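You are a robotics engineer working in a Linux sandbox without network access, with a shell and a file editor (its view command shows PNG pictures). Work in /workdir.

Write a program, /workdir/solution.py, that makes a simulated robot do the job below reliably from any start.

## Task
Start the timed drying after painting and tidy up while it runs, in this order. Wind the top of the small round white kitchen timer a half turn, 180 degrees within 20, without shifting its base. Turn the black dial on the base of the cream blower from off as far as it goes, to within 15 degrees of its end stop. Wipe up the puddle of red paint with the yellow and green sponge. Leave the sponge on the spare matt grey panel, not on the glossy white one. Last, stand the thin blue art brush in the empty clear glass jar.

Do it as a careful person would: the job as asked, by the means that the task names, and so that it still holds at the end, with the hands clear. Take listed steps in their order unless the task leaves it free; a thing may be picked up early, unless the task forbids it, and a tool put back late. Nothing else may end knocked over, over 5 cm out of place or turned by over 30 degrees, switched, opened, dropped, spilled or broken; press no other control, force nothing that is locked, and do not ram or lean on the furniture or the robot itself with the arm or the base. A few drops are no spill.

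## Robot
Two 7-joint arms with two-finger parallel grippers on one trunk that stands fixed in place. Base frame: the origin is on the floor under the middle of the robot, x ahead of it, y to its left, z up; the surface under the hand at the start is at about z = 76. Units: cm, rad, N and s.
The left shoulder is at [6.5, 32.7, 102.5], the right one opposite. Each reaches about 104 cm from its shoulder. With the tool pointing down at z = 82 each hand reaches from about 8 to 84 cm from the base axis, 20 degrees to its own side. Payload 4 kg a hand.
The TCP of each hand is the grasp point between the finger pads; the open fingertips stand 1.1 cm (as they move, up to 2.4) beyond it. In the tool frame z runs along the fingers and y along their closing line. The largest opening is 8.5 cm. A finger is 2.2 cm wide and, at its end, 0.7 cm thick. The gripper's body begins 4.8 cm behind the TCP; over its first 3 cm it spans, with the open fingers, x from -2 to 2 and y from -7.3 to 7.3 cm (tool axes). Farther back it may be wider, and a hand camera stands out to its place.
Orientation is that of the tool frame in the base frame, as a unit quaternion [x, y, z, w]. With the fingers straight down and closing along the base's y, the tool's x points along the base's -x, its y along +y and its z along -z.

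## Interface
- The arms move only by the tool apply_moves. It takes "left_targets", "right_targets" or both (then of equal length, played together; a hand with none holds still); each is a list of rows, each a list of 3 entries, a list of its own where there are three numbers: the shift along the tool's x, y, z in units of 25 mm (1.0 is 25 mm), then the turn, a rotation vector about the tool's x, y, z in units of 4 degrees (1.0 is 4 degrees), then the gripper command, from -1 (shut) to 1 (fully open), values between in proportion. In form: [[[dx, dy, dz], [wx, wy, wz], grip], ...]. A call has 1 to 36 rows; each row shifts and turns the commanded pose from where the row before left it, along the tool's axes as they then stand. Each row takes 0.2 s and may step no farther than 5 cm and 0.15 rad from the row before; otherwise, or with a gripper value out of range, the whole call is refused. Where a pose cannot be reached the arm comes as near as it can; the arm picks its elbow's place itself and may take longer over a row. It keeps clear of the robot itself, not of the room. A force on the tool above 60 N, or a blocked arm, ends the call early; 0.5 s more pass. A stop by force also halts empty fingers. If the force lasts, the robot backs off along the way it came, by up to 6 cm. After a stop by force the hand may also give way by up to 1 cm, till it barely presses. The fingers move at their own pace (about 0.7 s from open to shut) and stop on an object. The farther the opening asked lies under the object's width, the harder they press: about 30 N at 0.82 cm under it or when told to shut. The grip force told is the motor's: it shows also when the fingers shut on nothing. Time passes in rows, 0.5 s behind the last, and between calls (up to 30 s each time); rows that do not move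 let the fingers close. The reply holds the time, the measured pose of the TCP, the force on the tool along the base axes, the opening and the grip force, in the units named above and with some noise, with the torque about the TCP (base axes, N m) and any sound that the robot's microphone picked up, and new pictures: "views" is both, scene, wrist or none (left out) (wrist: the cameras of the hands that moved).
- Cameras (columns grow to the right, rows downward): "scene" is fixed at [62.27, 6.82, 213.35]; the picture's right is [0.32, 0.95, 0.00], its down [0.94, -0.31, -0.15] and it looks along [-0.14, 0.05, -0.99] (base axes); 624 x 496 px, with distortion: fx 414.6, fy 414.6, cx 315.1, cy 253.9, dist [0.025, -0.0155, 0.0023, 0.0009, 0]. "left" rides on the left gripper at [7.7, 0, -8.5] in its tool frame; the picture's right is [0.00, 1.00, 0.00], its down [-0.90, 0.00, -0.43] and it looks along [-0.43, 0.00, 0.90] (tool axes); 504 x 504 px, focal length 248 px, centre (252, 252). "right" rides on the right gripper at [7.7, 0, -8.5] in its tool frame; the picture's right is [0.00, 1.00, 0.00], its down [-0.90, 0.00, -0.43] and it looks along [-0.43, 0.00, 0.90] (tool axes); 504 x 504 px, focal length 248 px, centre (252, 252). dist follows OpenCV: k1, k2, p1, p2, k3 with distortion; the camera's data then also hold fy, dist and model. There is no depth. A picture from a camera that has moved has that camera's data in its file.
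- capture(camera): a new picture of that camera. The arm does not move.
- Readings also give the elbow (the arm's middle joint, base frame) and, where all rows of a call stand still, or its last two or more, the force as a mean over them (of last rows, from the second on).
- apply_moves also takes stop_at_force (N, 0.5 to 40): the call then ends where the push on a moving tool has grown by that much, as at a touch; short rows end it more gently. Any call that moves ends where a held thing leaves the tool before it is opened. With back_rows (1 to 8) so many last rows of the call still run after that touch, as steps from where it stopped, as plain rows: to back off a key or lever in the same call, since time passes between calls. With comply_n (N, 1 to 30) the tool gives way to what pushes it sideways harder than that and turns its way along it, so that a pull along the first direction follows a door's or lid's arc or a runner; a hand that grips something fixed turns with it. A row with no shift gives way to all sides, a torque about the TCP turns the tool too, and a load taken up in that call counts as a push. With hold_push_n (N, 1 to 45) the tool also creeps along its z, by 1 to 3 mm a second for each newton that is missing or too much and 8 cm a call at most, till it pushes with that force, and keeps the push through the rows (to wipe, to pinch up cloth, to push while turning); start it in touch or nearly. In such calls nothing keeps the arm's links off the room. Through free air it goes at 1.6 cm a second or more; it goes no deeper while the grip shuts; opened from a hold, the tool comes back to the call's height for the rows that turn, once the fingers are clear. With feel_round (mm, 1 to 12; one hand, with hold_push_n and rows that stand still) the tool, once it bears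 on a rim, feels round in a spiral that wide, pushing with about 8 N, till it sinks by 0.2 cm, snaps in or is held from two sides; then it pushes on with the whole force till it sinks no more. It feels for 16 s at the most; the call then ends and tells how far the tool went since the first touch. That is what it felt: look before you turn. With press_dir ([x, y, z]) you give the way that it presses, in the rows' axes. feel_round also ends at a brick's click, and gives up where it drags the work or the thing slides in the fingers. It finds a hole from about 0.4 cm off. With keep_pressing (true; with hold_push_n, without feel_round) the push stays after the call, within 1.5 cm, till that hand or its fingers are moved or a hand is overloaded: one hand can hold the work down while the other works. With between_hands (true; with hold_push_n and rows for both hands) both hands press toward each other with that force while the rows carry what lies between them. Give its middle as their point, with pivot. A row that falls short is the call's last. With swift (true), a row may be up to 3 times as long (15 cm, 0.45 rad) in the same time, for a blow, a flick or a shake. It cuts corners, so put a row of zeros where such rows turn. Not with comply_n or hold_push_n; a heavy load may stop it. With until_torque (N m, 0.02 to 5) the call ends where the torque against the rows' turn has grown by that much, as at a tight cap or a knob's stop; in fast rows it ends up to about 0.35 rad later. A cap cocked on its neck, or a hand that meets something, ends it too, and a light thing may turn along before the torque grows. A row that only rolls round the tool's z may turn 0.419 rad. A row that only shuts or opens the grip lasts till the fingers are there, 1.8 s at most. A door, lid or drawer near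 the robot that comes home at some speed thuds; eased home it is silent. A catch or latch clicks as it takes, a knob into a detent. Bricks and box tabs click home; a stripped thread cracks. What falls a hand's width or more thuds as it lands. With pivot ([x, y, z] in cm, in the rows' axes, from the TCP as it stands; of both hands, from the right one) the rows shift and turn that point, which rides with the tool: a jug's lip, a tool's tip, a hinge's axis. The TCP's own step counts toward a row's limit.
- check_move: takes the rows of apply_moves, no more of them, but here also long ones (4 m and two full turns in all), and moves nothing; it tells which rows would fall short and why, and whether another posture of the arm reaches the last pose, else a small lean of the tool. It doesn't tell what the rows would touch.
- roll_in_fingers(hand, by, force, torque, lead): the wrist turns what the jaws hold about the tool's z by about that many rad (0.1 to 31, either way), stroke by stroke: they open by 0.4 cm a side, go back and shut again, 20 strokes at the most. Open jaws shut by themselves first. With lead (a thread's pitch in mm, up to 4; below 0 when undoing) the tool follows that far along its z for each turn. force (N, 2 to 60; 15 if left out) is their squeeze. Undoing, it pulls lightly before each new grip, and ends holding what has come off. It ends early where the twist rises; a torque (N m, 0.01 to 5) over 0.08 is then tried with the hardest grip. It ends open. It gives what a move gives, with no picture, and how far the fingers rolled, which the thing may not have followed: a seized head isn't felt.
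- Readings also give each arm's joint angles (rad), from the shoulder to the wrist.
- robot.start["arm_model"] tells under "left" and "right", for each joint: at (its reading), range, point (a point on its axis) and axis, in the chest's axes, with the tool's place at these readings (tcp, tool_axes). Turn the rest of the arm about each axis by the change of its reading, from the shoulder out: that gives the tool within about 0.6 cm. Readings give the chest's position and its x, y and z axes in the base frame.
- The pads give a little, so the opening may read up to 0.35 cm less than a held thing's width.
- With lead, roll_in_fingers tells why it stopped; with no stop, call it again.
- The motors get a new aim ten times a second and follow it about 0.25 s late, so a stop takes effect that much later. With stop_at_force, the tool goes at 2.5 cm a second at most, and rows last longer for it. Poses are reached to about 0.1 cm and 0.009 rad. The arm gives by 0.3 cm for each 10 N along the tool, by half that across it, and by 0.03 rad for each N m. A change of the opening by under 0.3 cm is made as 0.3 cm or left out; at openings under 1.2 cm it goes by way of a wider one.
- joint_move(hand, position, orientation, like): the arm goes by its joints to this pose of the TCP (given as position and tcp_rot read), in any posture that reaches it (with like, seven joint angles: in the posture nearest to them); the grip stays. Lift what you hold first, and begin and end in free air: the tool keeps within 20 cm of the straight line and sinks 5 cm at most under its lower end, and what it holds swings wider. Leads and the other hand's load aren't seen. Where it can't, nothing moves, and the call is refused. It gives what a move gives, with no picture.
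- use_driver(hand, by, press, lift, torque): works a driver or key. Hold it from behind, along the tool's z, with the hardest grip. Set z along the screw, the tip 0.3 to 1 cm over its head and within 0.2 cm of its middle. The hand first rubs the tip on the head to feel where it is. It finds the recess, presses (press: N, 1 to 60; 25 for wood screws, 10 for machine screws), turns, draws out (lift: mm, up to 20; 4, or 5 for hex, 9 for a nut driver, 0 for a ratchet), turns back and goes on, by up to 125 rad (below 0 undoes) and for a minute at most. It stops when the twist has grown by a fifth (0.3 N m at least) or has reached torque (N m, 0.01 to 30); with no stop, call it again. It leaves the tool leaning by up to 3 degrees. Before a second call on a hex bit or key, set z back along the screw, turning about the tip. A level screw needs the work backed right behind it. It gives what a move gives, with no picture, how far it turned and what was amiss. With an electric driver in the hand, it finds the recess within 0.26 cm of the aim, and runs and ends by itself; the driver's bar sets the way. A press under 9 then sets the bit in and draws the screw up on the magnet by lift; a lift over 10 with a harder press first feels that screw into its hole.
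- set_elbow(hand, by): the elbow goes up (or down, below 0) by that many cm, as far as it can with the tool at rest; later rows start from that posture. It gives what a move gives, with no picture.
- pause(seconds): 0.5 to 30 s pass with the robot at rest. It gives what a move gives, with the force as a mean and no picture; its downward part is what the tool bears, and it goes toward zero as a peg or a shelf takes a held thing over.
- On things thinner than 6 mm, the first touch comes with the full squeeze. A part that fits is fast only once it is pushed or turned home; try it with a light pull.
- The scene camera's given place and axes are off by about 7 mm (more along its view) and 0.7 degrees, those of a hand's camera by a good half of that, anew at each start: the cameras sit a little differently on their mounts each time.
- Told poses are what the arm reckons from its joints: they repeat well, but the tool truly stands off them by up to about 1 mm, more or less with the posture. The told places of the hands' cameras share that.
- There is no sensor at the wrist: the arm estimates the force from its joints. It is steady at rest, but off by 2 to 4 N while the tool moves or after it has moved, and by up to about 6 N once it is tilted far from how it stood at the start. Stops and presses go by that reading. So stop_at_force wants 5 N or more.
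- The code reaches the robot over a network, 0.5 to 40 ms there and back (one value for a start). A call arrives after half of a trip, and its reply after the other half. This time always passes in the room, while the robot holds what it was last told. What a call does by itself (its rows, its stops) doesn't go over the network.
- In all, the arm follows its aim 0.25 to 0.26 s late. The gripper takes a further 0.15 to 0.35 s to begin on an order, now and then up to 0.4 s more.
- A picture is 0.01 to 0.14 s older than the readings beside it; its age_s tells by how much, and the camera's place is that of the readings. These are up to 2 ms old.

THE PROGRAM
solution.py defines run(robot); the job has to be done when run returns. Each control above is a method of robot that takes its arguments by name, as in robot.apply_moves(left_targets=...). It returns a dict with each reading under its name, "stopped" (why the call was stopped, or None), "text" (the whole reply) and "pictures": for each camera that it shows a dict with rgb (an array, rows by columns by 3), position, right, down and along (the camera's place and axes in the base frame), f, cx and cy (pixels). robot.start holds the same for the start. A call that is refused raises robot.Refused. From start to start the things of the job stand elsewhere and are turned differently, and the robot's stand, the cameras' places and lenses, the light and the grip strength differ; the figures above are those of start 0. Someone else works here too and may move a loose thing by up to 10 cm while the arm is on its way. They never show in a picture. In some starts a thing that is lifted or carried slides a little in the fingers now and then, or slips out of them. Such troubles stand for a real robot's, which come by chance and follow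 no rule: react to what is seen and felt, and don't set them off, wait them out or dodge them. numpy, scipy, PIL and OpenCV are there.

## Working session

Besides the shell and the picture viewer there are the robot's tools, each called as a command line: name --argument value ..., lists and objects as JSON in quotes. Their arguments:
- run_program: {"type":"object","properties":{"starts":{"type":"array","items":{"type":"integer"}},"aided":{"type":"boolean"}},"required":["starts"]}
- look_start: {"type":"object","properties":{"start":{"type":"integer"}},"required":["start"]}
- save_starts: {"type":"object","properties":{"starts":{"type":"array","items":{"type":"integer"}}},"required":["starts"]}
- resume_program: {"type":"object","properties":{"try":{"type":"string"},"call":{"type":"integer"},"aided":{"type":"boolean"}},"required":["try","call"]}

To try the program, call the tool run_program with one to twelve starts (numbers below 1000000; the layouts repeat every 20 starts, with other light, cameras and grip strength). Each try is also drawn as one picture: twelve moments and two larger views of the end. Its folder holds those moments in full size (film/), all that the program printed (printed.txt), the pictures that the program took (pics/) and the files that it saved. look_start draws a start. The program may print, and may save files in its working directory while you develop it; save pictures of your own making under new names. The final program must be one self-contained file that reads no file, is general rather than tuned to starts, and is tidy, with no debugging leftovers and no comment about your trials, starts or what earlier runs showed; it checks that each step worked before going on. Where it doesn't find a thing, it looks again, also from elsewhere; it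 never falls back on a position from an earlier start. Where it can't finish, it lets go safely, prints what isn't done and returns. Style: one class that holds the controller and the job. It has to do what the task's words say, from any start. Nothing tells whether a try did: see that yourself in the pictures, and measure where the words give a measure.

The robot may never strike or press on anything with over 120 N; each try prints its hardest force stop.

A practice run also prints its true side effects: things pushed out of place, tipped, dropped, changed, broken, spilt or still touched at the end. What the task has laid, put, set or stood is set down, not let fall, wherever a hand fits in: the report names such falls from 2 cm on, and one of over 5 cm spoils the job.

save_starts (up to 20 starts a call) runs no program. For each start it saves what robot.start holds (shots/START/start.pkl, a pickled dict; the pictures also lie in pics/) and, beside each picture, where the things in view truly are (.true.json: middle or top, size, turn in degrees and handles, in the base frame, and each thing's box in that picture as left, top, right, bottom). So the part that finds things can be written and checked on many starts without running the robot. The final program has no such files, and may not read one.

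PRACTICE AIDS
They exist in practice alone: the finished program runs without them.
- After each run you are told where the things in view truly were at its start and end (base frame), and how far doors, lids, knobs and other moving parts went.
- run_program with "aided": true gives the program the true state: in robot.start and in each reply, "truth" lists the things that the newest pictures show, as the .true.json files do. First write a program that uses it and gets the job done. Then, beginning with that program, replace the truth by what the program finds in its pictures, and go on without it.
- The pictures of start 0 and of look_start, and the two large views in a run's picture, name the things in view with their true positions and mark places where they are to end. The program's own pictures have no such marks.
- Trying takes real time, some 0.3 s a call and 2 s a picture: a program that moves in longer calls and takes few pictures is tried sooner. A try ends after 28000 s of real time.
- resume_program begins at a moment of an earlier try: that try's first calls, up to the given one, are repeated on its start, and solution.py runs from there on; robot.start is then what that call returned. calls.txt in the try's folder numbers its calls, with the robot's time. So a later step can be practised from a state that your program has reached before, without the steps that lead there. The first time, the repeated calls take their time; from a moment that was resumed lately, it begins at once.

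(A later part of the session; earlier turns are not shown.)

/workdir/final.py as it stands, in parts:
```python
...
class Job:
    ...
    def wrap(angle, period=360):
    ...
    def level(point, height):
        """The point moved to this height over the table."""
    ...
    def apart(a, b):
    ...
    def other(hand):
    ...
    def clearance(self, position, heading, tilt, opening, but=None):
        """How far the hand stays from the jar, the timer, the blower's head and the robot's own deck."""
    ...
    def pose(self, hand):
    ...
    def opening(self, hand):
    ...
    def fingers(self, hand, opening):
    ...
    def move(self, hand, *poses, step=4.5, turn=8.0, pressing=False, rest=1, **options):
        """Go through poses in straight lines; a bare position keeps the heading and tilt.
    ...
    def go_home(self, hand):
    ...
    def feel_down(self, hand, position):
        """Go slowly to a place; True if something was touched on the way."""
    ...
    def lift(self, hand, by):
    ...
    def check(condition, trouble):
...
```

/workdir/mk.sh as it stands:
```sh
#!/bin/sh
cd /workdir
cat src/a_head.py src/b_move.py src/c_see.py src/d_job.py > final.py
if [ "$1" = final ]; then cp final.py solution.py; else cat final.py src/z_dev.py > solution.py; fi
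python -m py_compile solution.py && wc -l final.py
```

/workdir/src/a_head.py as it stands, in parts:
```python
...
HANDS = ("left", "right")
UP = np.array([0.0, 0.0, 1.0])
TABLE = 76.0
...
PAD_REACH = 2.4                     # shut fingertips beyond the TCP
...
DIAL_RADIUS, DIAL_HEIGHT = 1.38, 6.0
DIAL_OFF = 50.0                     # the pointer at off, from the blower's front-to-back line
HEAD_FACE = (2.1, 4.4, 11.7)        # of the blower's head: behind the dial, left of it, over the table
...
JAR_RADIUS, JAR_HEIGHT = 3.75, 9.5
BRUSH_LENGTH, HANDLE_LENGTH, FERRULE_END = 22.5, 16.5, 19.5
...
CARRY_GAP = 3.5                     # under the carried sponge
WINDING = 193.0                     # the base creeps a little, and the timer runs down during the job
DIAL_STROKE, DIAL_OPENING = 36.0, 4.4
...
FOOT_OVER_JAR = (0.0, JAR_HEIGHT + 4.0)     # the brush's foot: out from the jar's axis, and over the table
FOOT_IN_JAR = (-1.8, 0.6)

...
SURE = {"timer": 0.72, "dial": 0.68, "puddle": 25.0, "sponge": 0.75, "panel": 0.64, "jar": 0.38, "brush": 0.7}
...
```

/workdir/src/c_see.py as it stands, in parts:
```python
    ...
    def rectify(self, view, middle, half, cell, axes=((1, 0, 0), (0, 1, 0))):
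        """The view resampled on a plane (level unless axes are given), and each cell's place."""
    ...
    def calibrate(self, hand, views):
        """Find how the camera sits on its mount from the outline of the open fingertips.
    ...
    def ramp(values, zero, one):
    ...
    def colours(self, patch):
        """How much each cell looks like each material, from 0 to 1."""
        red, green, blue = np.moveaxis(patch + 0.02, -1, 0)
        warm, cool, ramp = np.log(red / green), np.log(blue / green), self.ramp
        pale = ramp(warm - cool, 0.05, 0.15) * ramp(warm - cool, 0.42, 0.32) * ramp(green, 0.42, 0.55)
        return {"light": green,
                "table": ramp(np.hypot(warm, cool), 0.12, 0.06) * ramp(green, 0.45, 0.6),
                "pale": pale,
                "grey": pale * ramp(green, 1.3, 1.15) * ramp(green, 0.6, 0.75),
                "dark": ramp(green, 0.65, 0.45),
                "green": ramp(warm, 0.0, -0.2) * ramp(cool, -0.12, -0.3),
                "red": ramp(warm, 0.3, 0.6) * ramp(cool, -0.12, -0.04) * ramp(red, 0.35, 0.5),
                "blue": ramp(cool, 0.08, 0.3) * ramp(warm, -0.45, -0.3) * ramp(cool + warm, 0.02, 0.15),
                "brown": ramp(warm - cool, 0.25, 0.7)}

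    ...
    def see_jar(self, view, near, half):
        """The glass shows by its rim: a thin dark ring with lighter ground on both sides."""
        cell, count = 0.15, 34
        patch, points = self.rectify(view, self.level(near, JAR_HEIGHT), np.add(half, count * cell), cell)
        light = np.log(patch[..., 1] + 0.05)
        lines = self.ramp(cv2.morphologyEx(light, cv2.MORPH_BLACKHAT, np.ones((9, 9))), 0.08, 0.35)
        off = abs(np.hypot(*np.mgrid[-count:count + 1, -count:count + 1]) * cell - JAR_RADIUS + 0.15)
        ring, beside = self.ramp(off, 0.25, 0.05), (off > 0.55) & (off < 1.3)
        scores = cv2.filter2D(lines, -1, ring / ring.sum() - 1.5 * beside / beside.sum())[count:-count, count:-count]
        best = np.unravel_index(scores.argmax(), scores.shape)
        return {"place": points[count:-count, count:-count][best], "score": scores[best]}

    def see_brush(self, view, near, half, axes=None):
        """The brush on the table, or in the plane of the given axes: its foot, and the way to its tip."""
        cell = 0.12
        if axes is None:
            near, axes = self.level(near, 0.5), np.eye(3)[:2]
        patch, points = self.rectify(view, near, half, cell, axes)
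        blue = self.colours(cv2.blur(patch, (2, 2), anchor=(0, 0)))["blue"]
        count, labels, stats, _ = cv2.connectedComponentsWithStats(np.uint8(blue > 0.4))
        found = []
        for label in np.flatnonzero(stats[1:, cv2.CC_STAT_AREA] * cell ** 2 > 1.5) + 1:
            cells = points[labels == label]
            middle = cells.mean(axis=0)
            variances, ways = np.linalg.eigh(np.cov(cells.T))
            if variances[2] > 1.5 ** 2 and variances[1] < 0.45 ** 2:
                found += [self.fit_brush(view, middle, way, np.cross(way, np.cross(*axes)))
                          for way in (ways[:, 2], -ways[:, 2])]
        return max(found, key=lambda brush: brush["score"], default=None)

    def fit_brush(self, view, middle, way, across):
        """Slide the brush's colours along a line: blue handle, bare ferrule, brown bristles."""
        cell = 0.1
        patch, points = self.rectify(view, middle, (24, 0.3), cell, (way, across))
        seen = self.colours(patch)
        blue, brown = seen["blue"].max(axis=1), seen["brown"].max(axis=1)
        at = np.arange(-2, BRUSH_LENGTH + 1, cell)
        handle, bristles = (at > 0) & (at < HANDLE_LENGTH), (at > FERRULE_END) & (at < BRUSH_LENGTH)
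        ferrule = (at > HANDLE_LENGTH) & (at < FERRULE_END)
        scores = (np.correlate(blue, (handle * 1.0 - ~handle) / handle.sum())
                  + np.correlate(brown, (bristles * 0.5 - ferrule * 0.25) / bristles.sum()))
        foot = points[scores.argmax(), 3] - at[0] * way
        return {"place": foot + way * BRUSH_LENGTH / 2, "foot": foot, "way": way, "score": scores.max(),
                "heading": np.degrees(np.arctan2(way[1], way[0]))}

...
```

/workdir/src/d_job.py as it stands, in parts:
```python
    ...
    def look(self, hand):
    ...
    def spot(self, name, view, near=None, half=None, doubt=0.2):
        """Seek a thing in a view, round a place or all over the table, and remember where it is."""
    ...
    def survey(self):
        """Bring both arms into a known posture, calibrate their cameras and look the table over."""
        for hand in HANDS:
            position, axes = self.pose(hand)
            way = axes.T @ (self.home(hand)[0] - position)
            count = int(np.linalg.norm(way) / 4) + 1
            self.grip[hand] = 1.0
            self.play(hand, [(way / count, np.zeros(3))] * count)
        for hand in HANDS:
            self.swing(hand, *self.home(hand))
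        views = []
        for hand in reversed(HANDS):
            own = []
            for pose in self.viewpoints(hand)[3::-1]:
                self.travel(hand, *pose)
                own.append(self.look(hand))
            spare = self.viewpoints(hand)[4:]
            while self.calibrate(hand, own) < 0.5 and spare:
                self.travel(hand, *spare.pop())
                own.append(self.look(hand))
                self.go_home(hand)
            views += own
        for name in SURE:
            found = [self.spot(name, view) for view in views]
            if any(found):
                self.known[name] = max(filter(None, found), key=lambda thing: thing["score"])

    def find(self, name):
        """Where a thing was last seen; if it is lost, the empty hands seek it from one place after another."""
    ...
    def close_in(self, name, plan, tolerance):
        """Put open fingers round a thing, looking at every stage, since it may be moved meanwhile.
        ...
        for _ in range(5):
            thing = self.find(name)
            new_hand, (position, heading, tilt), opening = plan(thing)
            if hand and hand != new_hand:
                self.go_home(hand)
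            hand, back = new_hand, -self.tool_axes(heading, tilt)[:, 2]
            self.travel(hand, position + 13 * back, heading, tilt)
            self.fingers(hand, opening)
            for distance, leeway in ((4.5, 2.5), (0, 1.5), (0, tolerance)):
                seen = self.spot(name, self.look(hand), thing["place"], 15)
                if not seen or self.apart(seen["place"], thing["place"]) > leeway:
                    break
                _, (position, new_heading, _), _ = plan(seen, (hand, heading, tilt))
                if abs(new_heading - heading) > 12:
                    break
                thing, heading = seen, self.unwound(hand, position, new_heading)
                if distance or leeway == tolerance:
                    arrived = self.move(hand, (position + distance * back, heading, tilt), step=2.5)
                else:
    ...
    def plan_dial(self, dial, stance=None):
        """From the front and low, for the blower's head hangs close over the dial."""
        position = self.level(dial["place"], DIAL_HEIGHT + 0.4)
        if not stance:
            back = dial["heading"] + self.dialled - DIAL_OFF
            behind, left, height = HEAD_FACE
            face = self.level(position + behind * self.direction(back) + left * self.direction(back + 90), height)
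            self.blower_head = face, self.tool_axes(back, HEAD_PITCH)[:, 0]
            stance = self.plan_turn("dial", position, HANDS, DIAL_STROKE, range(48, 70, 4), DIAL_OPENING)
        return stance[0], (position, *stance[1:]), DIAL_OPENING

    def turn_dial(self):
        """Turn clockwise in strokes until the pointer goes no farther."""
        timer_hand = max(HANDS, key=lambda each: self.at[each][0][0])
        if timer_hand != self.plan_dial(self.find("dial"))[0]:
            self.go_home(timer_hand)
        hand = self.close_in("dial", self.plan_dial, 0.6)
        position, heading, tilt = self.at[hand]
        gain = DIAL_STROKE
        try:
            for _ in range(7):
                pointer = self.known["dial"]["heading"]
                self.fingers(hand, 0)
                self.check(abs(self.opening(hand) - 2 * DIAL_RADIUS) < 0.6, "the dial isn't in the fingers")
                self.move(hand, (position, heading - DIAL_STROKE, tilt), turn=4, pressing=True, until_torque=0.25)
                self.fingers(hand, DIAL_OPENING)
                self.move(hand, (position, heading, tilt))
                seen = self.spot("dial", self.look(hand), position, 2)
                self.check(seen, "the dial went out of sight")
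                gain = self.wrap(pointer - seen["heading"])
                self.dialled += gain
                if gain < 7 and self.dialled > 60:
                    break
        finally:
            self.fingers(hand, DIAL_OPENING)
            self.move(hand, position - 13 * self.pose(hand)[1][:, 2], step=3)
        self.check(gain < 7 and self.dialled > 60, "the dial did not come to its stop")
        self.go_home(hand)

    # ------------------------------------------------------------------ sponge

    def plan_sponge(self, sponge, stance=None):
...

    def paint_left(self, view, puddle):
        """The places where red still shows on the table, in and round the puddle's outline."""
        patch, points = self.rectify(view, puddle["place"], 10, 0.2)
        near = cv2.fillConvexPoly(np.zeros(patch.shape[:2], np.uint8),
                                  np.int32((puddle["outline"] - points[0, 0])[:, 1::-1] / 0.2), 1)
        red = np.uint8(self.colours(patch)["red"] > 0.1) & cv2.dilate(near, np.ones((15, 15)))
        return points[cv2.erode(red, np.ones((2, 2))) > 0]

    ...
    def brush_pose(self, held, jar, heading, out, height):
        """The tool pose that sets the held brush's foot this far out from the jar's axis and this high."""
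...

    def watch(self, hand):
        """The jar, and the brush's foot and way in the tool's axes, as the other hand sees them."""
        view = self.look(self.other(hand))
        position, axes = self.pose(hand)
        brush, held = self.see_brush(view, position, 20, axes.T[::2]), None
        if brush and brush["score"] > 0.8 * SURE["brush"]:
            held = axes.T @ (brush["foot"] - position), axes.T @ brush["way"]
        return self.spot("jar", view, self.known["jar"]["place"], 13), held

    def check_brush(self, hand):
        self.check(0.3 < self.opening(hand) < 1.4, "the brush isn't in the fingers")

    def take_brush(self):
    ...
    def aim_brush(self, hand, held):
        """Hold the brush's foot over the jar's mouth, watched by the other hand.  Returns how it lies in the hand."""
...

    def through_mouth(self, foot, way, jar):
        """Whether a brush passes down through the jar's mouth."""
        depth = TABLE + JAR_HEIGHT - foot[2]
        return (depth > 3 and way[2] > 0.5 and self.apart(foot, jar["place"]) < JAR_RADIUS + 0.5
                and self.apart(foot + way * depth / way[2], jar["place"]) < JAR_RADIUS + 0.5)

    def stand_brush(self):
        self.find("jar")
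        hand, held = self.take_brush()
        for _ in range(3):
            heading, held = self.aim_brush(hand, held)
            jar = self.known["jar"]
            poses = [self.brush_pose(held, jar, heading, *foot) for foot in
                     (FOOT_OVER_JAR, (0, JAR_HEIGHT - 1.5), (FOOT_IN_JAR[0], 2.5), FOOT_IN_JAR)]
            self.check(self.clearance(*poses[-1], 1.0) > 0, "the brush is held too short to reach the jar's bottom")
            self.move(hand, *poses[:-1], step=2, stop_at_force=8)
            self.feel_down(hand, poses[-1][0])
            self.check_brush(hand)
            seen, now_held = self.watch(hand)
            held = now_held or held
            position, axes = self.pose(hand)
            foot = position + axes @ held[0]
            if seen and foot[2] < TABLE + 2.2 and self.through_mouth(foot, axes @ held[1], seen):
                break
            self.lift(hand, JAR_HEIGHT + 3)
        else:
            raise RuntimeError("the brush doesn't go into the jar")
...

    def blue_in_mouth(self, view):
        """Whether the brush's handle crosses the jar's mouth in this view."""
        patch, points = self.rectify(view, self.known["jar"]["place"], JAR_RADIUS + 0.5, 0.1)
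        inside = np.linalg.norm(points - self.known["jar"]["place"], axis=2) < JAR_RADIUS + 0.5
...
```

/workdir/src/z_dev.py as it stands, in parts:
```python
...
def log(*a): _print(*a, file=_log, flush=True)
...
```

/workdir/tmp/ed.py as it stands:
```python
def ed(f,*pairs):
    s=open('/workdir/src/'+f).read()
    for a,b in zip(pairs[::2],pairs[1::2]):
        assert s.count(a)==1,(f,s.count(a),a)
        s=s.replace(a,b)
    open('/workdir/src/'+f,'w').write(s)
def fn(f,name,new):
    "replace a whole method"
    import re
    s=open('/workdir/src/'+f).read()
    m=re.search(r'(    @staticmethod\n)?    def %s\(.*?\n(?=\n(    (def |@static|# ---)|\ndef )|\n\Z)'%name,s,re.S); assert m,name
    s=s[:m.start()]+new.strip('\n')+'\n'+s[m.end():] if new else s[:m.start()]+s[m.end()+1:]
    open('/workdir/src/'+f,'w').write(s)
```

View /workdir/tmp/m.png

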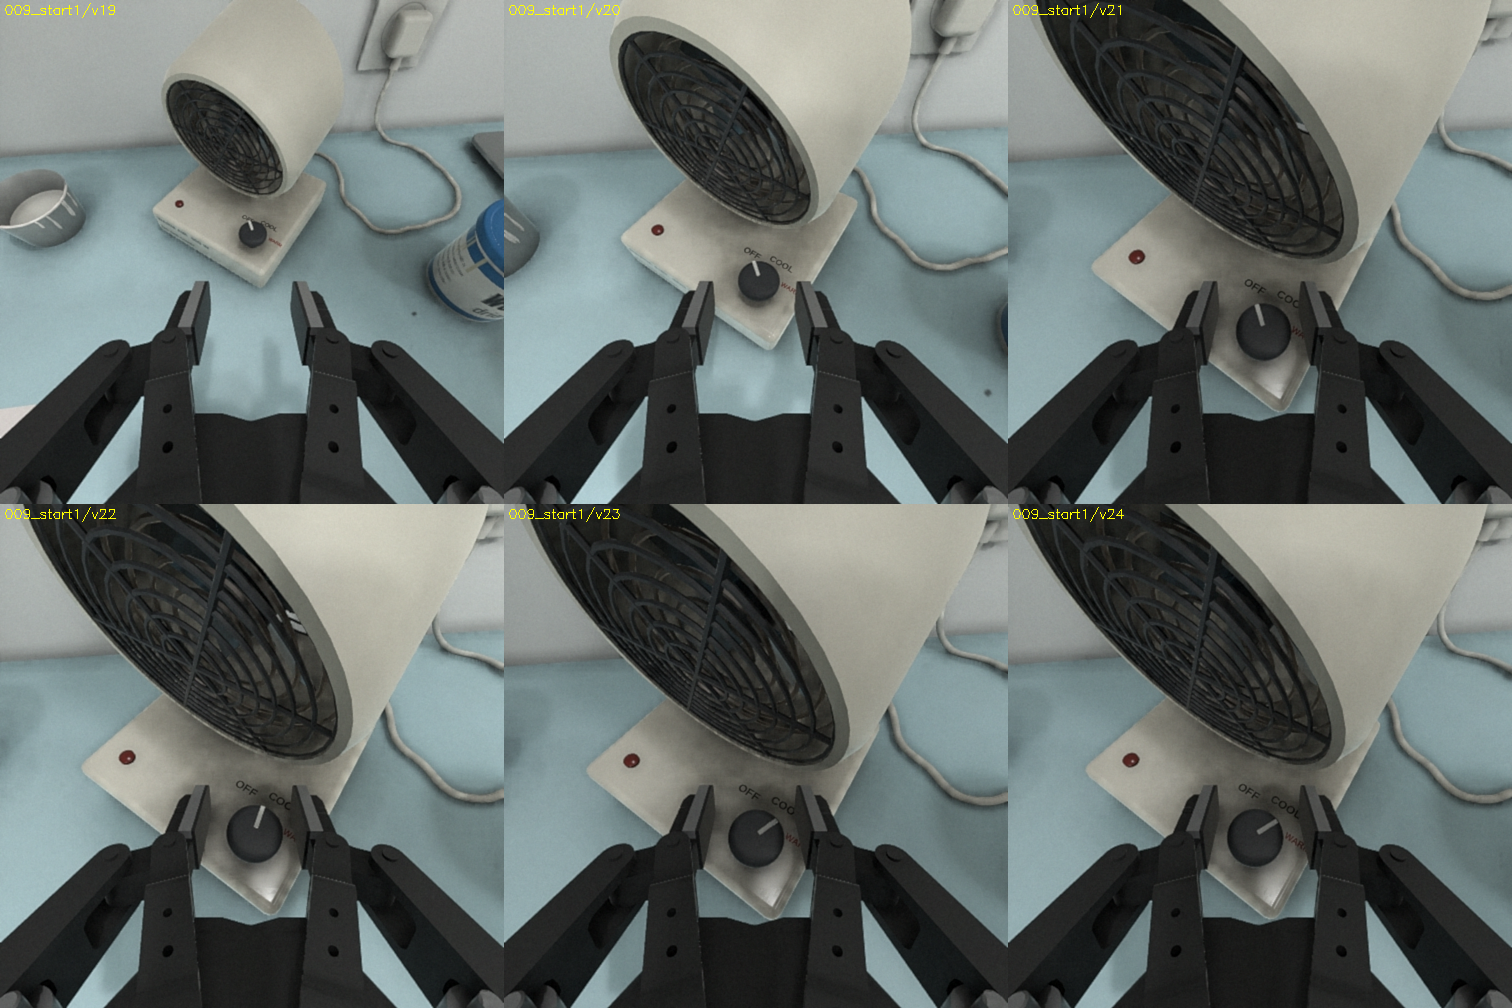

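```bash
cd /workdir && cat > tmp/e.py <<'E'
import sys; sys.path.insert(0,'tmp')
from ed import *
ed('a_head.py',
'DIAL_OFF = 50.0                     # the pointer at off, from the blower\'s front-to-back line',
'DIAL_RANGE = 100.0                  # the pointer lies along the blower\'s front-to-back line halfway',
'WINDING = 193.0 ','WINDING = 195.0 ',
'FOOT_IN_JAR = (-1.8, 0.6)','FOOT_IN_MOUTH = (0.0, JAR_HEIGHT - 2.0)\nFOOT_IN_JAR = (-1.8, 0.6)')
ed('c_see.py',
'"blue": ramp(cool, 0.08, 0.3) * ramp(warm, -0.45, -0.3) * ramp(cool + warm, 0.02, 0.15)',
'"blue": ramp(cool, 0.05, 0.22) * ramp(warm, -0.45, -0.3) * ramp(cool + warm, 0.01, 0.11)',
'''        lines = self.ramp(cv2.morphologyEx(light, cv2.MORPH_BLACKHAT, np.ones((9, 9))), 0.08, 0.35)
''','''        ground = cv2.morphologyEx(light, cv2.MORPH_CLOSE, np.ones((9, 9)))
        lines = self.ramp(ground - light, 0.08, 0.35)
''',
'''(np.correlate(blue, (handle * 1.0 - ~handle) / handle.sum())''','''(np.correlate(blue, np.where(handle, 0.6 + 0.8 * at / HANDLE_LENGTH, -1) / handle.sum())''')
fn('c_see.py','see_brush','''
    def see_brush(self, view, near, half, axes=None):
        """The brush's foot and the way to its tip: on the table, or in a plane with its tip along the first axis."""
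        cell, lying = 0.12, axes is None
        if lying:
            near, axes = self.level(near, 0.5), np.eye(3)[:2]
        patch, points = self.rectify(view, near, np.add(half, BRUSH_LENGTH / 2), cell, axes)
        blue = self.colours(cv2.blur(patch, (2, 2), anchor=(0, 0)))["blue"]
        _, labels, stats, _ = cv2.connectedComponentsWithStats(np.uint8(blue > 0.4))
        found = []
        for label in np.flatnonzero(stats[1:, cv2.CC_STAT_AREA] * cell ** 2 > 1.5) + 1:
            cells = points[labels == label]
            middle = cells.mean(axis=0)
            variances, ways = np.linalg.eigh(np.cov(cells.T))
            if variances[2] > 1.5 ** 2 and variances[1] < 0.5 ** 2:
                found += [self.fit_brush(view, middle, way, np.cross(way, np.cross(*axes)))
                          for way in (ways[:, 2], -ways[:, 2]) if lying or way @ axes[0] > 0.5]
        return max(found, key=lambda brush: brush["score"], default=None)
''')
ed('d_job.py',
'while self.calibrate(hand, own) < 0.5 and spare','while self.calibrate(hand, own) < 0.18 and spare',
'''            for distance, leeway in ((4.5, 2.5), (0, 1.5), (0, tolerance)):
                seen = self.spot(name, self.look(hand), thing["place"], 15)
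''','''            for distance, leeway, half, doubt in ((4.5, 2.5, 14, 0.2), (0, 1.5, 4, 0.3), (0, tolerance, 3, 0.4)):
                seen = self.spot(name, self.look(hand), thing["place"], half, doubt)
''',
'back = dial["heading"] + self.dialled - DIAL_OFF','back = dial["heading"] + self.dialled - DIAL_RANGE / 2')
fn('d_job.py','turn_dial','''
    def turn_dial(self):
        """Turn clockwise in strokes until the pointer goes no farther."""
        timer_hand = max(HANDS, key=lambda each: self.at[each][0][0])
        if timer_hand != self.plan_dial(self.find("dial"))[0]:
            self.go_home(timer_hand)
        hand = self.close_in("dial", self.plan_dial, 0.6)
        position, heading, tilt = self.at[hand]
        try:
            for _ in range(6):
                pointer = self.known["dial"]["heading"]
                stroke = np.clip(DIAL_RANGE + 6 - self.dialled, 12, DIAL_STROKE)
                self.fingers(hand, 0)
                self.check(abs(self.opening(hand) - 2 * DIAL_RADIUS) < 0.6, "the dial isn't in the fingers")
                self.move(hand, (position, heading - stroke, tilt), turn=5, pressing=True)
                self.fingers(hand, DIAL_OPENING)
                self.move(hand, (position, heading, tilt))
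                seen = self.spot("dial", self.look(hand), position, 2, doubt=0.4)
                self.check(seen, "the dial went out of sight")
                gain = self.wrap(pointer - seen["heading"])
                self.dialled += gain
                if self.dialled > DIAL_RANGE * (0.75 if gain < stroke / 2 else 1.14):
                    break
            else:
                raise RuntimeError("the dial did not come to its stop")
        finally:
            self.fingers(hand, DIAL_OPENING)
            self.move(hand, position - 13 * self.pose(hand)[1][:, 2], step=3)
        self.go_home(hand)
''')
fn('d_job.py','watch','''
    def watch(self, hand):
        """The jar, and the brush's foot and way in the tool's axes, as the other hand sees them."""
        view = self.look(self.other(hand))
        position, axes = self.pose(hand)
        brush, held = self.see_brush(view, position, 9, axes.T[::2]), None
        if (brush and brush["score"] > 0.6 * SURE["brush"]
                and np.linalg.norm(np.cross(brush["foot"] - position, brush["way"])) < PAD_REACH + 0.8):
            held = axes.T @ (brush["foot"] - position), axes.T @ brush["way"]
        return self.spot("jar", view, self.known["jar"]["place"], 13), held
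''')
fn('d_job.py','through_mouth','''
    def lower_brush(self, hand, held, heading):
        """Lower the brush's foot to the jar's bottom; False if it misses the mouth or the jar is gone."""
        def foot():
            position, axes = self.pose(hand)
            return position + axes @ held[0]

        jar = self.known["jar"]
        self.move(hand, *(self.brush_pose(held, jar, heading, *at) for at in (FOOT_OVER_JAR, FOOT_IN_MOUTH)),
                  step=2, stop_at_force=8)
        self.check_brush(hand)
        seen, held = self.watch(hand)
        if not (seen and held and self.apart(foot(), seen["place"]) < JAR_RADIUS - 1):
            return False
        bottom = self.brush_pose(held, seen, heading, *FOOT_IN_JAR)
        self.check(self.clearance(*bottom, 1.0) > 0, "the brush is held too short to reach the jar's bottom")
        if self.move(hand, (bottom[0] + 2 * UP, *bottom[1:]), step=2, rest=0, stop_at_force=8):
            self.feel_down(hand, bottom[0])
        self.check_brush(hand)
        return foot()[2] < TABLE + 2 and self.spot("jar", self.look(self.other(hand)), seen["place"], 1, doubt=0.55)
''')
fn('d_job.py','stand_brush','''
    def stand_brush(self):
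        self.find("jar")
        hand, held = self.take_brush()
        for _ in range(3):
            heading, held = self.aim_brush(hand, held)
            if self.lower_brush(hand, held, heading):
                break
            self.lift(hand, self.brush_pose(held, self.known["jar"], heading, *FOOT_OVER_JAR)[0][2] - self.pose(hand)[0][2])
        else:
            raise RuntimeError("the brush doesn't go into the jar")
        self.fingers(hand, 4.0)
        del self.taken_from[hand]
        position, axes = self.pose(hand)
        self.move(hand, position - 10 * axes[:, 2], step=2)
        self.check(any([self.blue_in_mouth(self.look(each)) for each in HANDS]), "the brush doesn't stand in the jar")
''')
ed('z_dev.py','''    def paint_left(''','''    def blue_in_mouth(self, view):
        r = super().blue_in_mouth(view); log('  INMOUTH', r); return r
    def paint_left(''')
E
python tmp/e.py && ./mk.sh
```

```text
1016 final.py
```

run_program --starts '[0,1,2,3,4,5]' --aided true

```text
start 0: the program ran to its end; ended at 434 s after 276 calls; force stops 0; side effects: sponge was laid on the spill, not wiped over it; picture: runs/010_start0/film.png
truly, at the start (base frame, cm): dial middle [76.6, 6.3, 80.8], turned to 0.0 degrees (shut 0.0, open 355.0); blower dial middle [91.8, 5.9, 81.3], turned to -0.0 degrees (shut 0.0, open 100.0); sponge middle [39.1, -13.5, 77.6]; bare panel top [28.1, -42.6, 76.8], turned -88.0 degrees; art brush middle [45.0, 61.0, 76.5], turned 112.0 degrees; rinsing jar middle [36.9, 40.2, 80.7], turned -108.0 degrees; large long pebble middle [49.2, -8.1, 76.8], turned 97.0 degrees; large long pebble middle [49.5, -10.8, 76.8], turned -49.0 degrees; speckled round pebble middle [49.7, -4.6, 76.8], turned -159.0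 degrees; round pebble middle [49.5, -2.4, 77.0], turned 125.0 degrees; large angular pebble middle [50.8, -6.7, 77.0], turned 99.0 degrees; round pebble middle [50.6, -9.9, 76.7], turned -37.0 degrees; speckled round pebble middle [50.0, -0.5, 76.7], turned 147.0 degrees; round pebble middle [51.8, -4.7, 76.8], turned -108.0 degrees; large veined round pebble middle [52.3, -8.6, 76.9], turned 54.0 degrees; long pebble middle [51.3, -3.3, 76.7], turned -131.0 degrees
truly, at the end (base frame, cm): dial middle [76.7, 6.4, 80.8], turned to 160.0 degrees (shut 0.0, open 355.0); blower dial middle [91.6, 6.2, 81.3], turned to 100.0 degrees (shut 0.0, open 100.0); sponge middle [39.1, -13.5, 77.6]; bare panel top [28.1, -42.6, 76.8], turned -88.0 degrees; art brush middle [45.0, 61.0, 76.5], turned 112.0 degrees; rinsing jar middle [36.9, 40.2, 80.7], turned -108.0 degrees; round pebble middle [49.4, -34.8, 76.7], turned 66.0 degrees; round pebble middle [49.4, -33.0, 76.7], turned -12.0 degrees; veined angular pebble middle [50.9, -34.0, 76.9], turned 114.0 degrees; small veined chipped pebble middle [49.3, -31.3, 76.6], turned 115.0 degrees; small long pebble middle [50.7, -35.6, 76.6], turned -165.0 degrees; angular pebble middle [50.8, -31.8, 76.9], turned -129.0 degrees; small round pebble middle [49.0, -29.8, 76.6], turned 35.0 degrees; round pebble middle [52.3, -35.0, 76.8], turned 47.0 degrees; long pebble middle [50.2, -29.9, 76.7], turned 79.0 degrees; round pebble middle [49.3, -28.6, 76.7], turned -23.0 degrees
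truly, parts that move: dial turns from 0 (shut) to 355 (open) degrees: 0 at the start, 0 to 194.8 on the way, 160 at the end; blower dial turns from 0 (shut) to 100 (open) degrees: -0 at the start, -0 to 100 on the way, 100 at the end; blower fan turns from 0 (shut) to 360 (open) degrees: -0 at the start, -0 to 214601 on the way, 214601 at the end
wipe_puddle: the panel can't be found
wipe_puddle: the panel can't be found
wipe_puddle: the panel can't be found
wipe_puddle: the panel can't be found
Not done: wipe up the paint; leave the sponge on the grey panel; stand the brush in the jar

start 1: the program ran to its end; ended at 223 s after 137 calls; force stops 0; side effects: none; picture: runs/010_start1/film.png
truly, at the start (base frame, cm): dial middle [72.1, 17.5, 80.8], turned to 0.0 degrees (shut 0.0, open 355.0); blower dial middle [91.8, 10.9, 81.3], turned to -0.0 degrees (shut 0.0, open 100.0); sponge middle [36.5, -5.8, 77.6]; bare panel top [32.2, -34.1, 76.8], turned -138.0 degrees; art brush middle [30.8, 50.6, 76.5], turned -91.0 degrees; rinsing jar middle [40.5, 36.3, 80.7], turned 165.0 degrees; large long pebble middle [49.5, -5.8, 76.8], turned -49.0 degrees; large long pebble middle [49.2, -3.1, 76.8], turned 97.0 degrees; round pebble middle [50.6, -4.9, 76.7], turned -37.0 degrees; large angular pebble middle [50.8, -1.7, 77.0], turned 99.0 degrees; small veined angular pebble middle [49.8, -11.4, 76.8], turned 37.0 degrees; angular pebble middle [52.3, -5.7, 76.8], turned 97.0 degrees; large veined round pebble middle [52.3, -3.6, 76.9], turned 54.0 degrees; large speckled angular pebble middle [50.0, -13.4, 77.0], turned 53.0 degrees; speckled round pebble middle [49.7, 0.4, 76.8], turned -159.0 degrees; small angular pebble middle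 [51.2, -11.5, 76.7], turned -151.0 degrees
truly, at the end (base frame, cm): dial middle [72.1, 17.7, 80.8], turned to 178.0 degrees (shut 0.0, open 355.0); blower dial middle [91.6, 11.2, 81.3], turned to 100.0 degrees (shut 0.0, open 100.0); sponge middle [31.8, -33.5, 78.4]; bare panel top [32.2, -34.1, 76.8], turned -138.0 degrees; art brush middle [40.7, 33.4, 85.9], turned -77.0 degrees; rinsing jar middle [40.5, 36.3, 80.7], turned 165.0 degrees; paper sheet middle [65.0, 40.0, 76.0], its own corners [[50.2, 50.5, 76.0], [50.2, 29.5, 76.1], [79.9, 29.5, 76.1], [79.9, 50.5, 76.0]], 100% lying open; glued panel middle [65.7, 40.7, 76.4], turned -88.0 degrees; red-tipped slat middle [67.7, 51.8, 77.2], turned -92.0 degrees; blue-dabbed slat middle [68.1, 54.5, 77.2], turned -91.0 degrees; painted board middle [65.5, 58.6, 76.4], turned -91.0 degrees; red-streaked slat middle [68.2, 57.8, 77.2], turned -92.0 degrees; small veined angular pebble middle [51.5, 12.0, 76.7], turned 22.0 degrees; round pebble middle [50.0, 9.4, 76.9], turned -29.0 degrees; chipped pebble middle [50.6, 11.0, 76.8], turned 111.0 degrees; pink-and-green slat middle [68.2, 61.1, 77.2], turned -90.0 degrees
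truly, parts that move: dial turns from 0 (shut) to 355 (open) degrees: 0 at the start, 0 to 191.5 on the way, 178 at the end; blower dial turns from 0 (shut) to 100 (open) degrees: -0 at the start, -0 to 100 on the way, 100 at the end; blower fan turns from 0 (shut) to 360 (open) degrees: -0 at the start, -0 to 229577 on the way, 229577 at the end
All done.

start 2: the program ran to its end; ended at 364 s after 228 calls; force stops 0; side effects: none; picture: runs/010_start2/film.png
truly, at the start (base frame, cm): dial middle [70.5, -8.1, 80.8], turned to 0.0 degrees (shut 0.0, open 355.0); blower dial middle [91.8, 5.9, 81.3], turned to -0.0 degrees (shut 0.0, open 100.0); sponge middle [33.1, -8.4, 77.6]; bare panel top [30.2, -33.2, 76.8], turned -160.0 degrees; art brush middle [40.6, 63.9, 76.5], turned -33.0 degrees; rinsing jar middle [44.6, 18.2, 80.7], turned 107.0 degrees; large long pebble middle [49.5, -10.8, 76.8], turned -49.0 degrees; large long pebble middle [49.2, -8.1, 76.8], turned 97.0 degrees; small veined angular pebble middle [49.8, -16.4, 76.8], turned 37.0 degrees; small long pebble middle [48.9, -17.4, 76.6], turned -97.0 degrees; round pebble middle [50.6, -9.9, 76.7], turned -37.0 degrees; large speckled angular pebble middle [50.0, -18.4, 77.0], turned 53.0 degrees; small angular pebble middle [51.2, -16.5, 76.7], turned -151.0 degrees; large angular pebble middle [50.8, -6.7, 77.0], turned 99.0 degrees; angular pebble middle [52.3, -10.7, 76.8], turned 97.0 degrees; large veined round pebble middle [52.3, -8.6, 76.9], turned 54.0 degrees
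truly, at the end (base frame, cm): dial middle [70.6, -8.1, 80.8], turned to 163.3 degrees (shut 0.0, open 355.0); blower dial middle [91.4, 5.8, 81.3], turned to 100.0 degrees (shut 0.0, open 100.0); sponge middle [32.5, -8.7, 77.6]; bare panel top [30.2, -33.2, 76.8], turned -160.0 degrees; art brush middle [40.6, 63.9, 76.5], turned -33.0 degrees; rinsing jar middle [44.6, 18.2, 80.7], turned 107.0 degrees; round pebble middle [49.4, -34.8, 76.7], turned 66.0 degrees; round pebble middle [49.4, -33.0, 76.7], turned -12.0 degrees; veined angular pebble middle [50.9, -34.0, 76.9], turned 114.0 degrees; small veined chipped pebble middle [49.3, -31.3, 76.6], turned 115.0 degrees; small long pebble middle [50.7, -35.6, 76.6], turned -165.0 degrees; angular pebble middle [50.8, -31.8, 76.9], turned -129.0 degrees; small round pebble middle [49.0, -29.8, 76.6], turned 35.0 degrees; round pebble middle [52.3, -35.0, 76.8], turned 47.0 degrees; long pebble middle [50.2, -29.9, 76.7], turned 79.0 degrees; round pebble middle [49.3, -28.6, 76.7], turned -23.0 degrees
truly, parts that move: dial turns from 0 (shut) to 355 (open) degrees: 0 at the start, 0 to 191.8 on the way, 163.3 at the end; blower dial turns from 0 (shut) to 100 (open) degrees: -0 at the start, -0 to 100 on the way, 100 at the end; blower fan turns from 0 (shut) to 360 (open) degrees: -0 at the start, -0 to 190421 on the way, 190421 at the end
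put_sponge_away: it found no way there; nothing moved
put_sponge_away: the right arm can't reach its goal
put_sponge_away: the right arm can't reach its goal
put_sponge_away: the right arm can't reach its goal
Not done: leave the sponge on the grey panel; stand the brush in the jar

start 3: the program ran to its end; ended at 80 s after 38 calls; force stops 0; side effects: sponge was laid on the spill, not wiped over it; picture: runs/010_start3/film.png
truly, at the start (base frame, cm): dial middle [71.0, -6.0, 80.8], turned to 0.0 degrees (shut 0.0, open 355.0); blower dial middle [91.8, 5.9, 81.3], turned to -0.0 degrees (shut 0.0, open 100.0); sponge middle [25.2, 10.1, 77.6]; bare panel top [33.1, -26.5, 76.8], turned 82.0 degrees; art brush middle [33.0, 36.1, 76.5], turned -22.0 degrees; rinsing jar middle [41.4, 22.8, 80.7], turned -12.0 degrees; measuring jug middle [73.0, -68.0, 98.2], turned -30.0 degrees; sorting dish middle [55.0, -43.5, 77.4], turned -90.0 degrees; paper sheet middle [65.0, 35.0, 76.0], its own corners [[50.2, 45.5, 76.0], [50.2, 24.5, 76.1], [79.9, 24.5, 76.1], [79.9, 45.5, 76.0]], 100% lying open; glued panel middle [65.7, 35.7, 76.4], turned -88.0 degrees; round pebble middle [49.4, -34.8, 76.7], turned 66.0 degrees; round pebble middle [52.3, -35.0, 76.8], turned 47.0 degrees; veined angular pebble middle [50.9, -34.0, 76.9], turned 114.0 degrees; small veined round pebble middle [55.6, -35.4, 76.7], turned -138.0 degrees; veined round pebble middle [54.1, -34.6, 77.0], turned -78.0 degrees; veined round pebble middle [49.1, 6.0, 76.7], turned 66.0 degrees
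truly, at the end (base frame, cm): dial middle [71.0, -6.0, 80.8], turned to 0.0 degrees (shut 0.0, open 355.0); blower dial middle [91.8, 5.9, 81.3], turned to -0.0 degrees (shut 0.0, open 100.0); sponge middle [25.2, 10.1, 77.6]; bare panel top [33.1, -26.5, 76.8], turned 82.0 degrees; art brush middle [33.0, 36.1, 76.5], turned -22.0 degrees; rinsing jar middle [41.4, 22.8, 80.7], turned -12.0 degrees; round pebble middle [49.4, -34.8, 76.7], turned 66.0 degrees; round pebble middle [49.4, -33.0, 76.7], turned -12.0 degrees; veined angular pebble middle [50.9, -34.0, 76.9], turned 114.0 degrees; small veined chipped pebble middle [49.3, -31.3, 76.6], turned 115.0 degrees; small long pebble middle [50.7, -35.6, 76.6], turned -165.0 degrees; angular pebble middle [50.8, -31.8, 76.9], turned -129.0 degrees; small round pebble middle [49.0, -29.8, 76.6], turned 35.0 degrees; round pebble middle [52.3, -35.0, 76.8], turned 47.0 degrees; long pebble middle [50.2, -29.9, 76.7], turned 79.0 degrees; round pebble middle [49.3, -28.6, 76.7], turned -23.0 degrees
truly, parts that move: dial turns from 0 (shut) to 355 (open) degrees: 0 at the start, 0 to 0 on the way, 0 at the end; blower dial turns from 0 (shut) to 100 (open) degrees: -0 at the start, -0 to -0 on the way, -0 at the end
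wind_timer: it found no way there; nothing moved
wind_timer: it found no way there; nothing moved
wind_timer: it found no way there; nothing moved
Not done: wind the timer; turn the blower's dial; wipe up the paint; leave the sponge on the grey panel; stand the brush in the jar

start 4: the program ran to its end; ended at 317 s after 233 calls; force stops 0; side effects: sponge was laid on the spill, not wiped over it; picture: runs/010_start4/film.png
truly, at the start (base frame, cm): dial middle [69.1, -12.0, 80.8], turned to 0.0 degrees (shut 0.0, open 355.0); blower dial middle [91.8, 0.9, 81.3], turned to -0.0 degrees (shut 0.0, open 100.0); sponge middle [36.5, -15.5, 77.6]; bare panel top [36.2, -37.8, 76.8], turned 169.0 degrees; art brush middle [29.1, 43.1, 76.5], turned 165.0 degrees; rinsing jar middle [38.1, 13.7, 80.7], turned 90.0 degrees; large long pebble middle [49.5, -15.8, 76.8], turned -49.0 degrees; large long pebble middle [49.2, -13.1, 76.8], turned 97.0 degrees; round pebble middle [50.6, -14.9, 76.7], turned -37.0 degrees; small veined angular pebble middle [49.8, -21.4, 76.8], turned 37.0 degrees; large angular pebble middle [50.7, -11.7, 77.0], turned 99.0 degrees; large speckled angular pebble middle [50.0, -23.4, 77.0], turned 53.0 degrees; angular pebble middle [52.3, -15.7, 76.8], turned 97.0 degrees; large veined round pebble middle [52.3, -13.6, 76.9], turned 54.0 degrees; speckled round pebble middle [49.7, -9.6, 76.8], turned -159.0 degrees; small angular pebble middle [51.2, -21.5, 76.7], turned -151.0 degrees
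truly, at the end (base frame, cm): dial middle [69.0, -12.1, 80.8], turned to 169.9 degrees (shut 0.0, open 355.0); blower dial middle [91.8, 0.9, 81.3], turned to -0.0 degrees (shut 0.0, open 100.0); sponge middle [36.5, -15.5, 77.6]; bare panel top [36.2, -37.8, 76.8], turned 169.0 degrees; art brush middle [29.1, 43.1, 76.5], turned 165.0 degrees; rinsing jar middle [38.1, 13.7, 80.7], turned 90.0 degrees; bare panel middle [36.2, -37.8, 76.4], turned 171.0 degrees; round pebble middle [49.3, -33.6, 76.7], turned -23.0 degrees; round pebble middle [49.4, -38.0, 76.7], turned -12.0 degrees; small veined chipped pebble middle [49.3, -36.3, 76.6], turned 115.0 degrees; round pebble middle [49.4, -39.8, 76.7], turned 66.0 degrees; long pebble middle [50.2, -34.9, 76.7], turned 79.0 degrees; angular pebble middle [50.8, -36.8, 76.9], turned -129.0 degrees; veined angular pebble middle [50.9, -39.0, 76.9], turned 114.0 degrees; veined angular pebble middle [52.0, -34.9, 77.0], turned 94.0 degrees; veined angular pebble middle [50.1, -31.7, 76.8], turned -85.0 degrees
truly, parts that move: dial turns from 0 (shut) to 355 (open) degrees: 0 at the start, 0 to 192.8 on the way, 169.9 at the end; blower dial turns from 0 (shut) to 100 (open) degrees: -0 at the start, -0 to -0 on the way, -0 at the end; blower fan turns from 0 (shut) to 360 (open) degrees: -0 at the start, -0 to -0 on the way, -0 at the end
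turn_dial: the fingers can't get round the dial
turn_dial: the fingers can't get round the dial
turn_dial: the fingers can't get round the dial
Not done: turn the blower's dial; wipe up the paint; leave the sponge on the grey panel; stand the brush in the jar

start 5: the program ran to its end; ended at 343 s after 212 calls; force stops 0; side effects: none; picture: runs/010_start5/film.png
truly, at the start (base frame, cm): dial middle [75.7, -7.4, 80.8], turned to 0.0 degrees (shut 0.0, open 355.0); blower dial middle [91.8, 5.9, 81.3], turned to -0.0 degrees (shut 0.0, open 100.0); sponge middle [36.9, -10.2, 77.6]; bare panel top [35.1, -42.8, 76.8], turned -8.0 degrees; art brush middle [43.2, 60.0, 76.5], turned 77.0 degrees; rinsing jar middle [31.1, 23.0, 80.7], turned 34.0 degrees; large long pebble middle [49.5, -10.8, 76.8], turned -49.0 degrees; small veined angular pebble middle [49.8, -16.4, 76.8], turned 37.0 degrees; large speckled angular pebble middle [50.0, -18.4, 77.0], turned 53.0 degrees; small angular pebble middle [51.2, -16.5, 76.7], turned -151.0 degrees; large long pebble middle [49.2, -8.1, 76.8], turned 97.0 degrees; round pebble middle [50.6, -9.9, 76.7], turned -37.0 degrees; chipped pebble middle [50.1, -20.3, 76.8], turned -110.0 degrees; round pebble middle [52.2, -19.4, 77.0], turned -165.0 degrees; round pebble middle [49.6, -22.0, 76.8], turned 138.0 degrees; angular pebble middle [52.3, -10.7, 76.8], turned 97.0 degrees
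truly, at the end (base frame, cm): dial middle [76.0, -7.2, 80.8], turned to 165.8 degrees (shut 0.0, open 355.0); blower dial middle [91.7, 6.1, 81.3], turned to 100.0 degrees (shut 0.0, open 100.0); sponge middle [35.4, -42.4, 78.4]; bare panel top [35.1, -42.8, 76.8], turned -8.0 degrees; art brush middle [29.8, 20.4, 85.9], turned -121.0 degrees; rinsing jar middle [31.1, 23.0, 80.7], turned 34.0 degrees; small chipped pebble middle [49.0, 0.5, 76.6], turned -116.0 degrees; small veined round pebble middle [49.0, 3.6, 76.6], turned -67.0 degrees; round pebble middle [49.5, -2.4, 77.0], turned 125.0 degrees; small veined round pebble middle [49.9, 1.3, 76.7], turned -80.0 degrees; speckled round pebble middle [50.0, -0.5, 76.7], turned 147.0 degrees; round pebble middle [50.0, 4.4, 76.9], turned -29.0 degrees; speckled round pebble middle [50.0, 2.7, 76.7], turned -142.0 degrees; veined round pebble middle [49.1, 6.0, 76.7], turned 66.0 degrees; speckled round pebble middle [49.7, -4.6, 76.8], turned -159.0 degrees; speckled round pebble middle [51.5, 0.6, 77.0], turned -163.0 degrees
truly, parts that move: dial turns from 0 (shut) to 355 (open) degrees: 0 at the start, 0 to 191.3 on the way, 165.8 at the end; blower dial turns from 0 (shut) to 100 (open) degrees: -0 at the start, -0 to 100 on the way, 100 at the end; blower fan turns from 0 (shut) to 360 (open) degrees: -0 at the start, -0 to 216551 on the way, 216551 at the end
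stand_brush: the brush doesn't go into the jar
All done.
```

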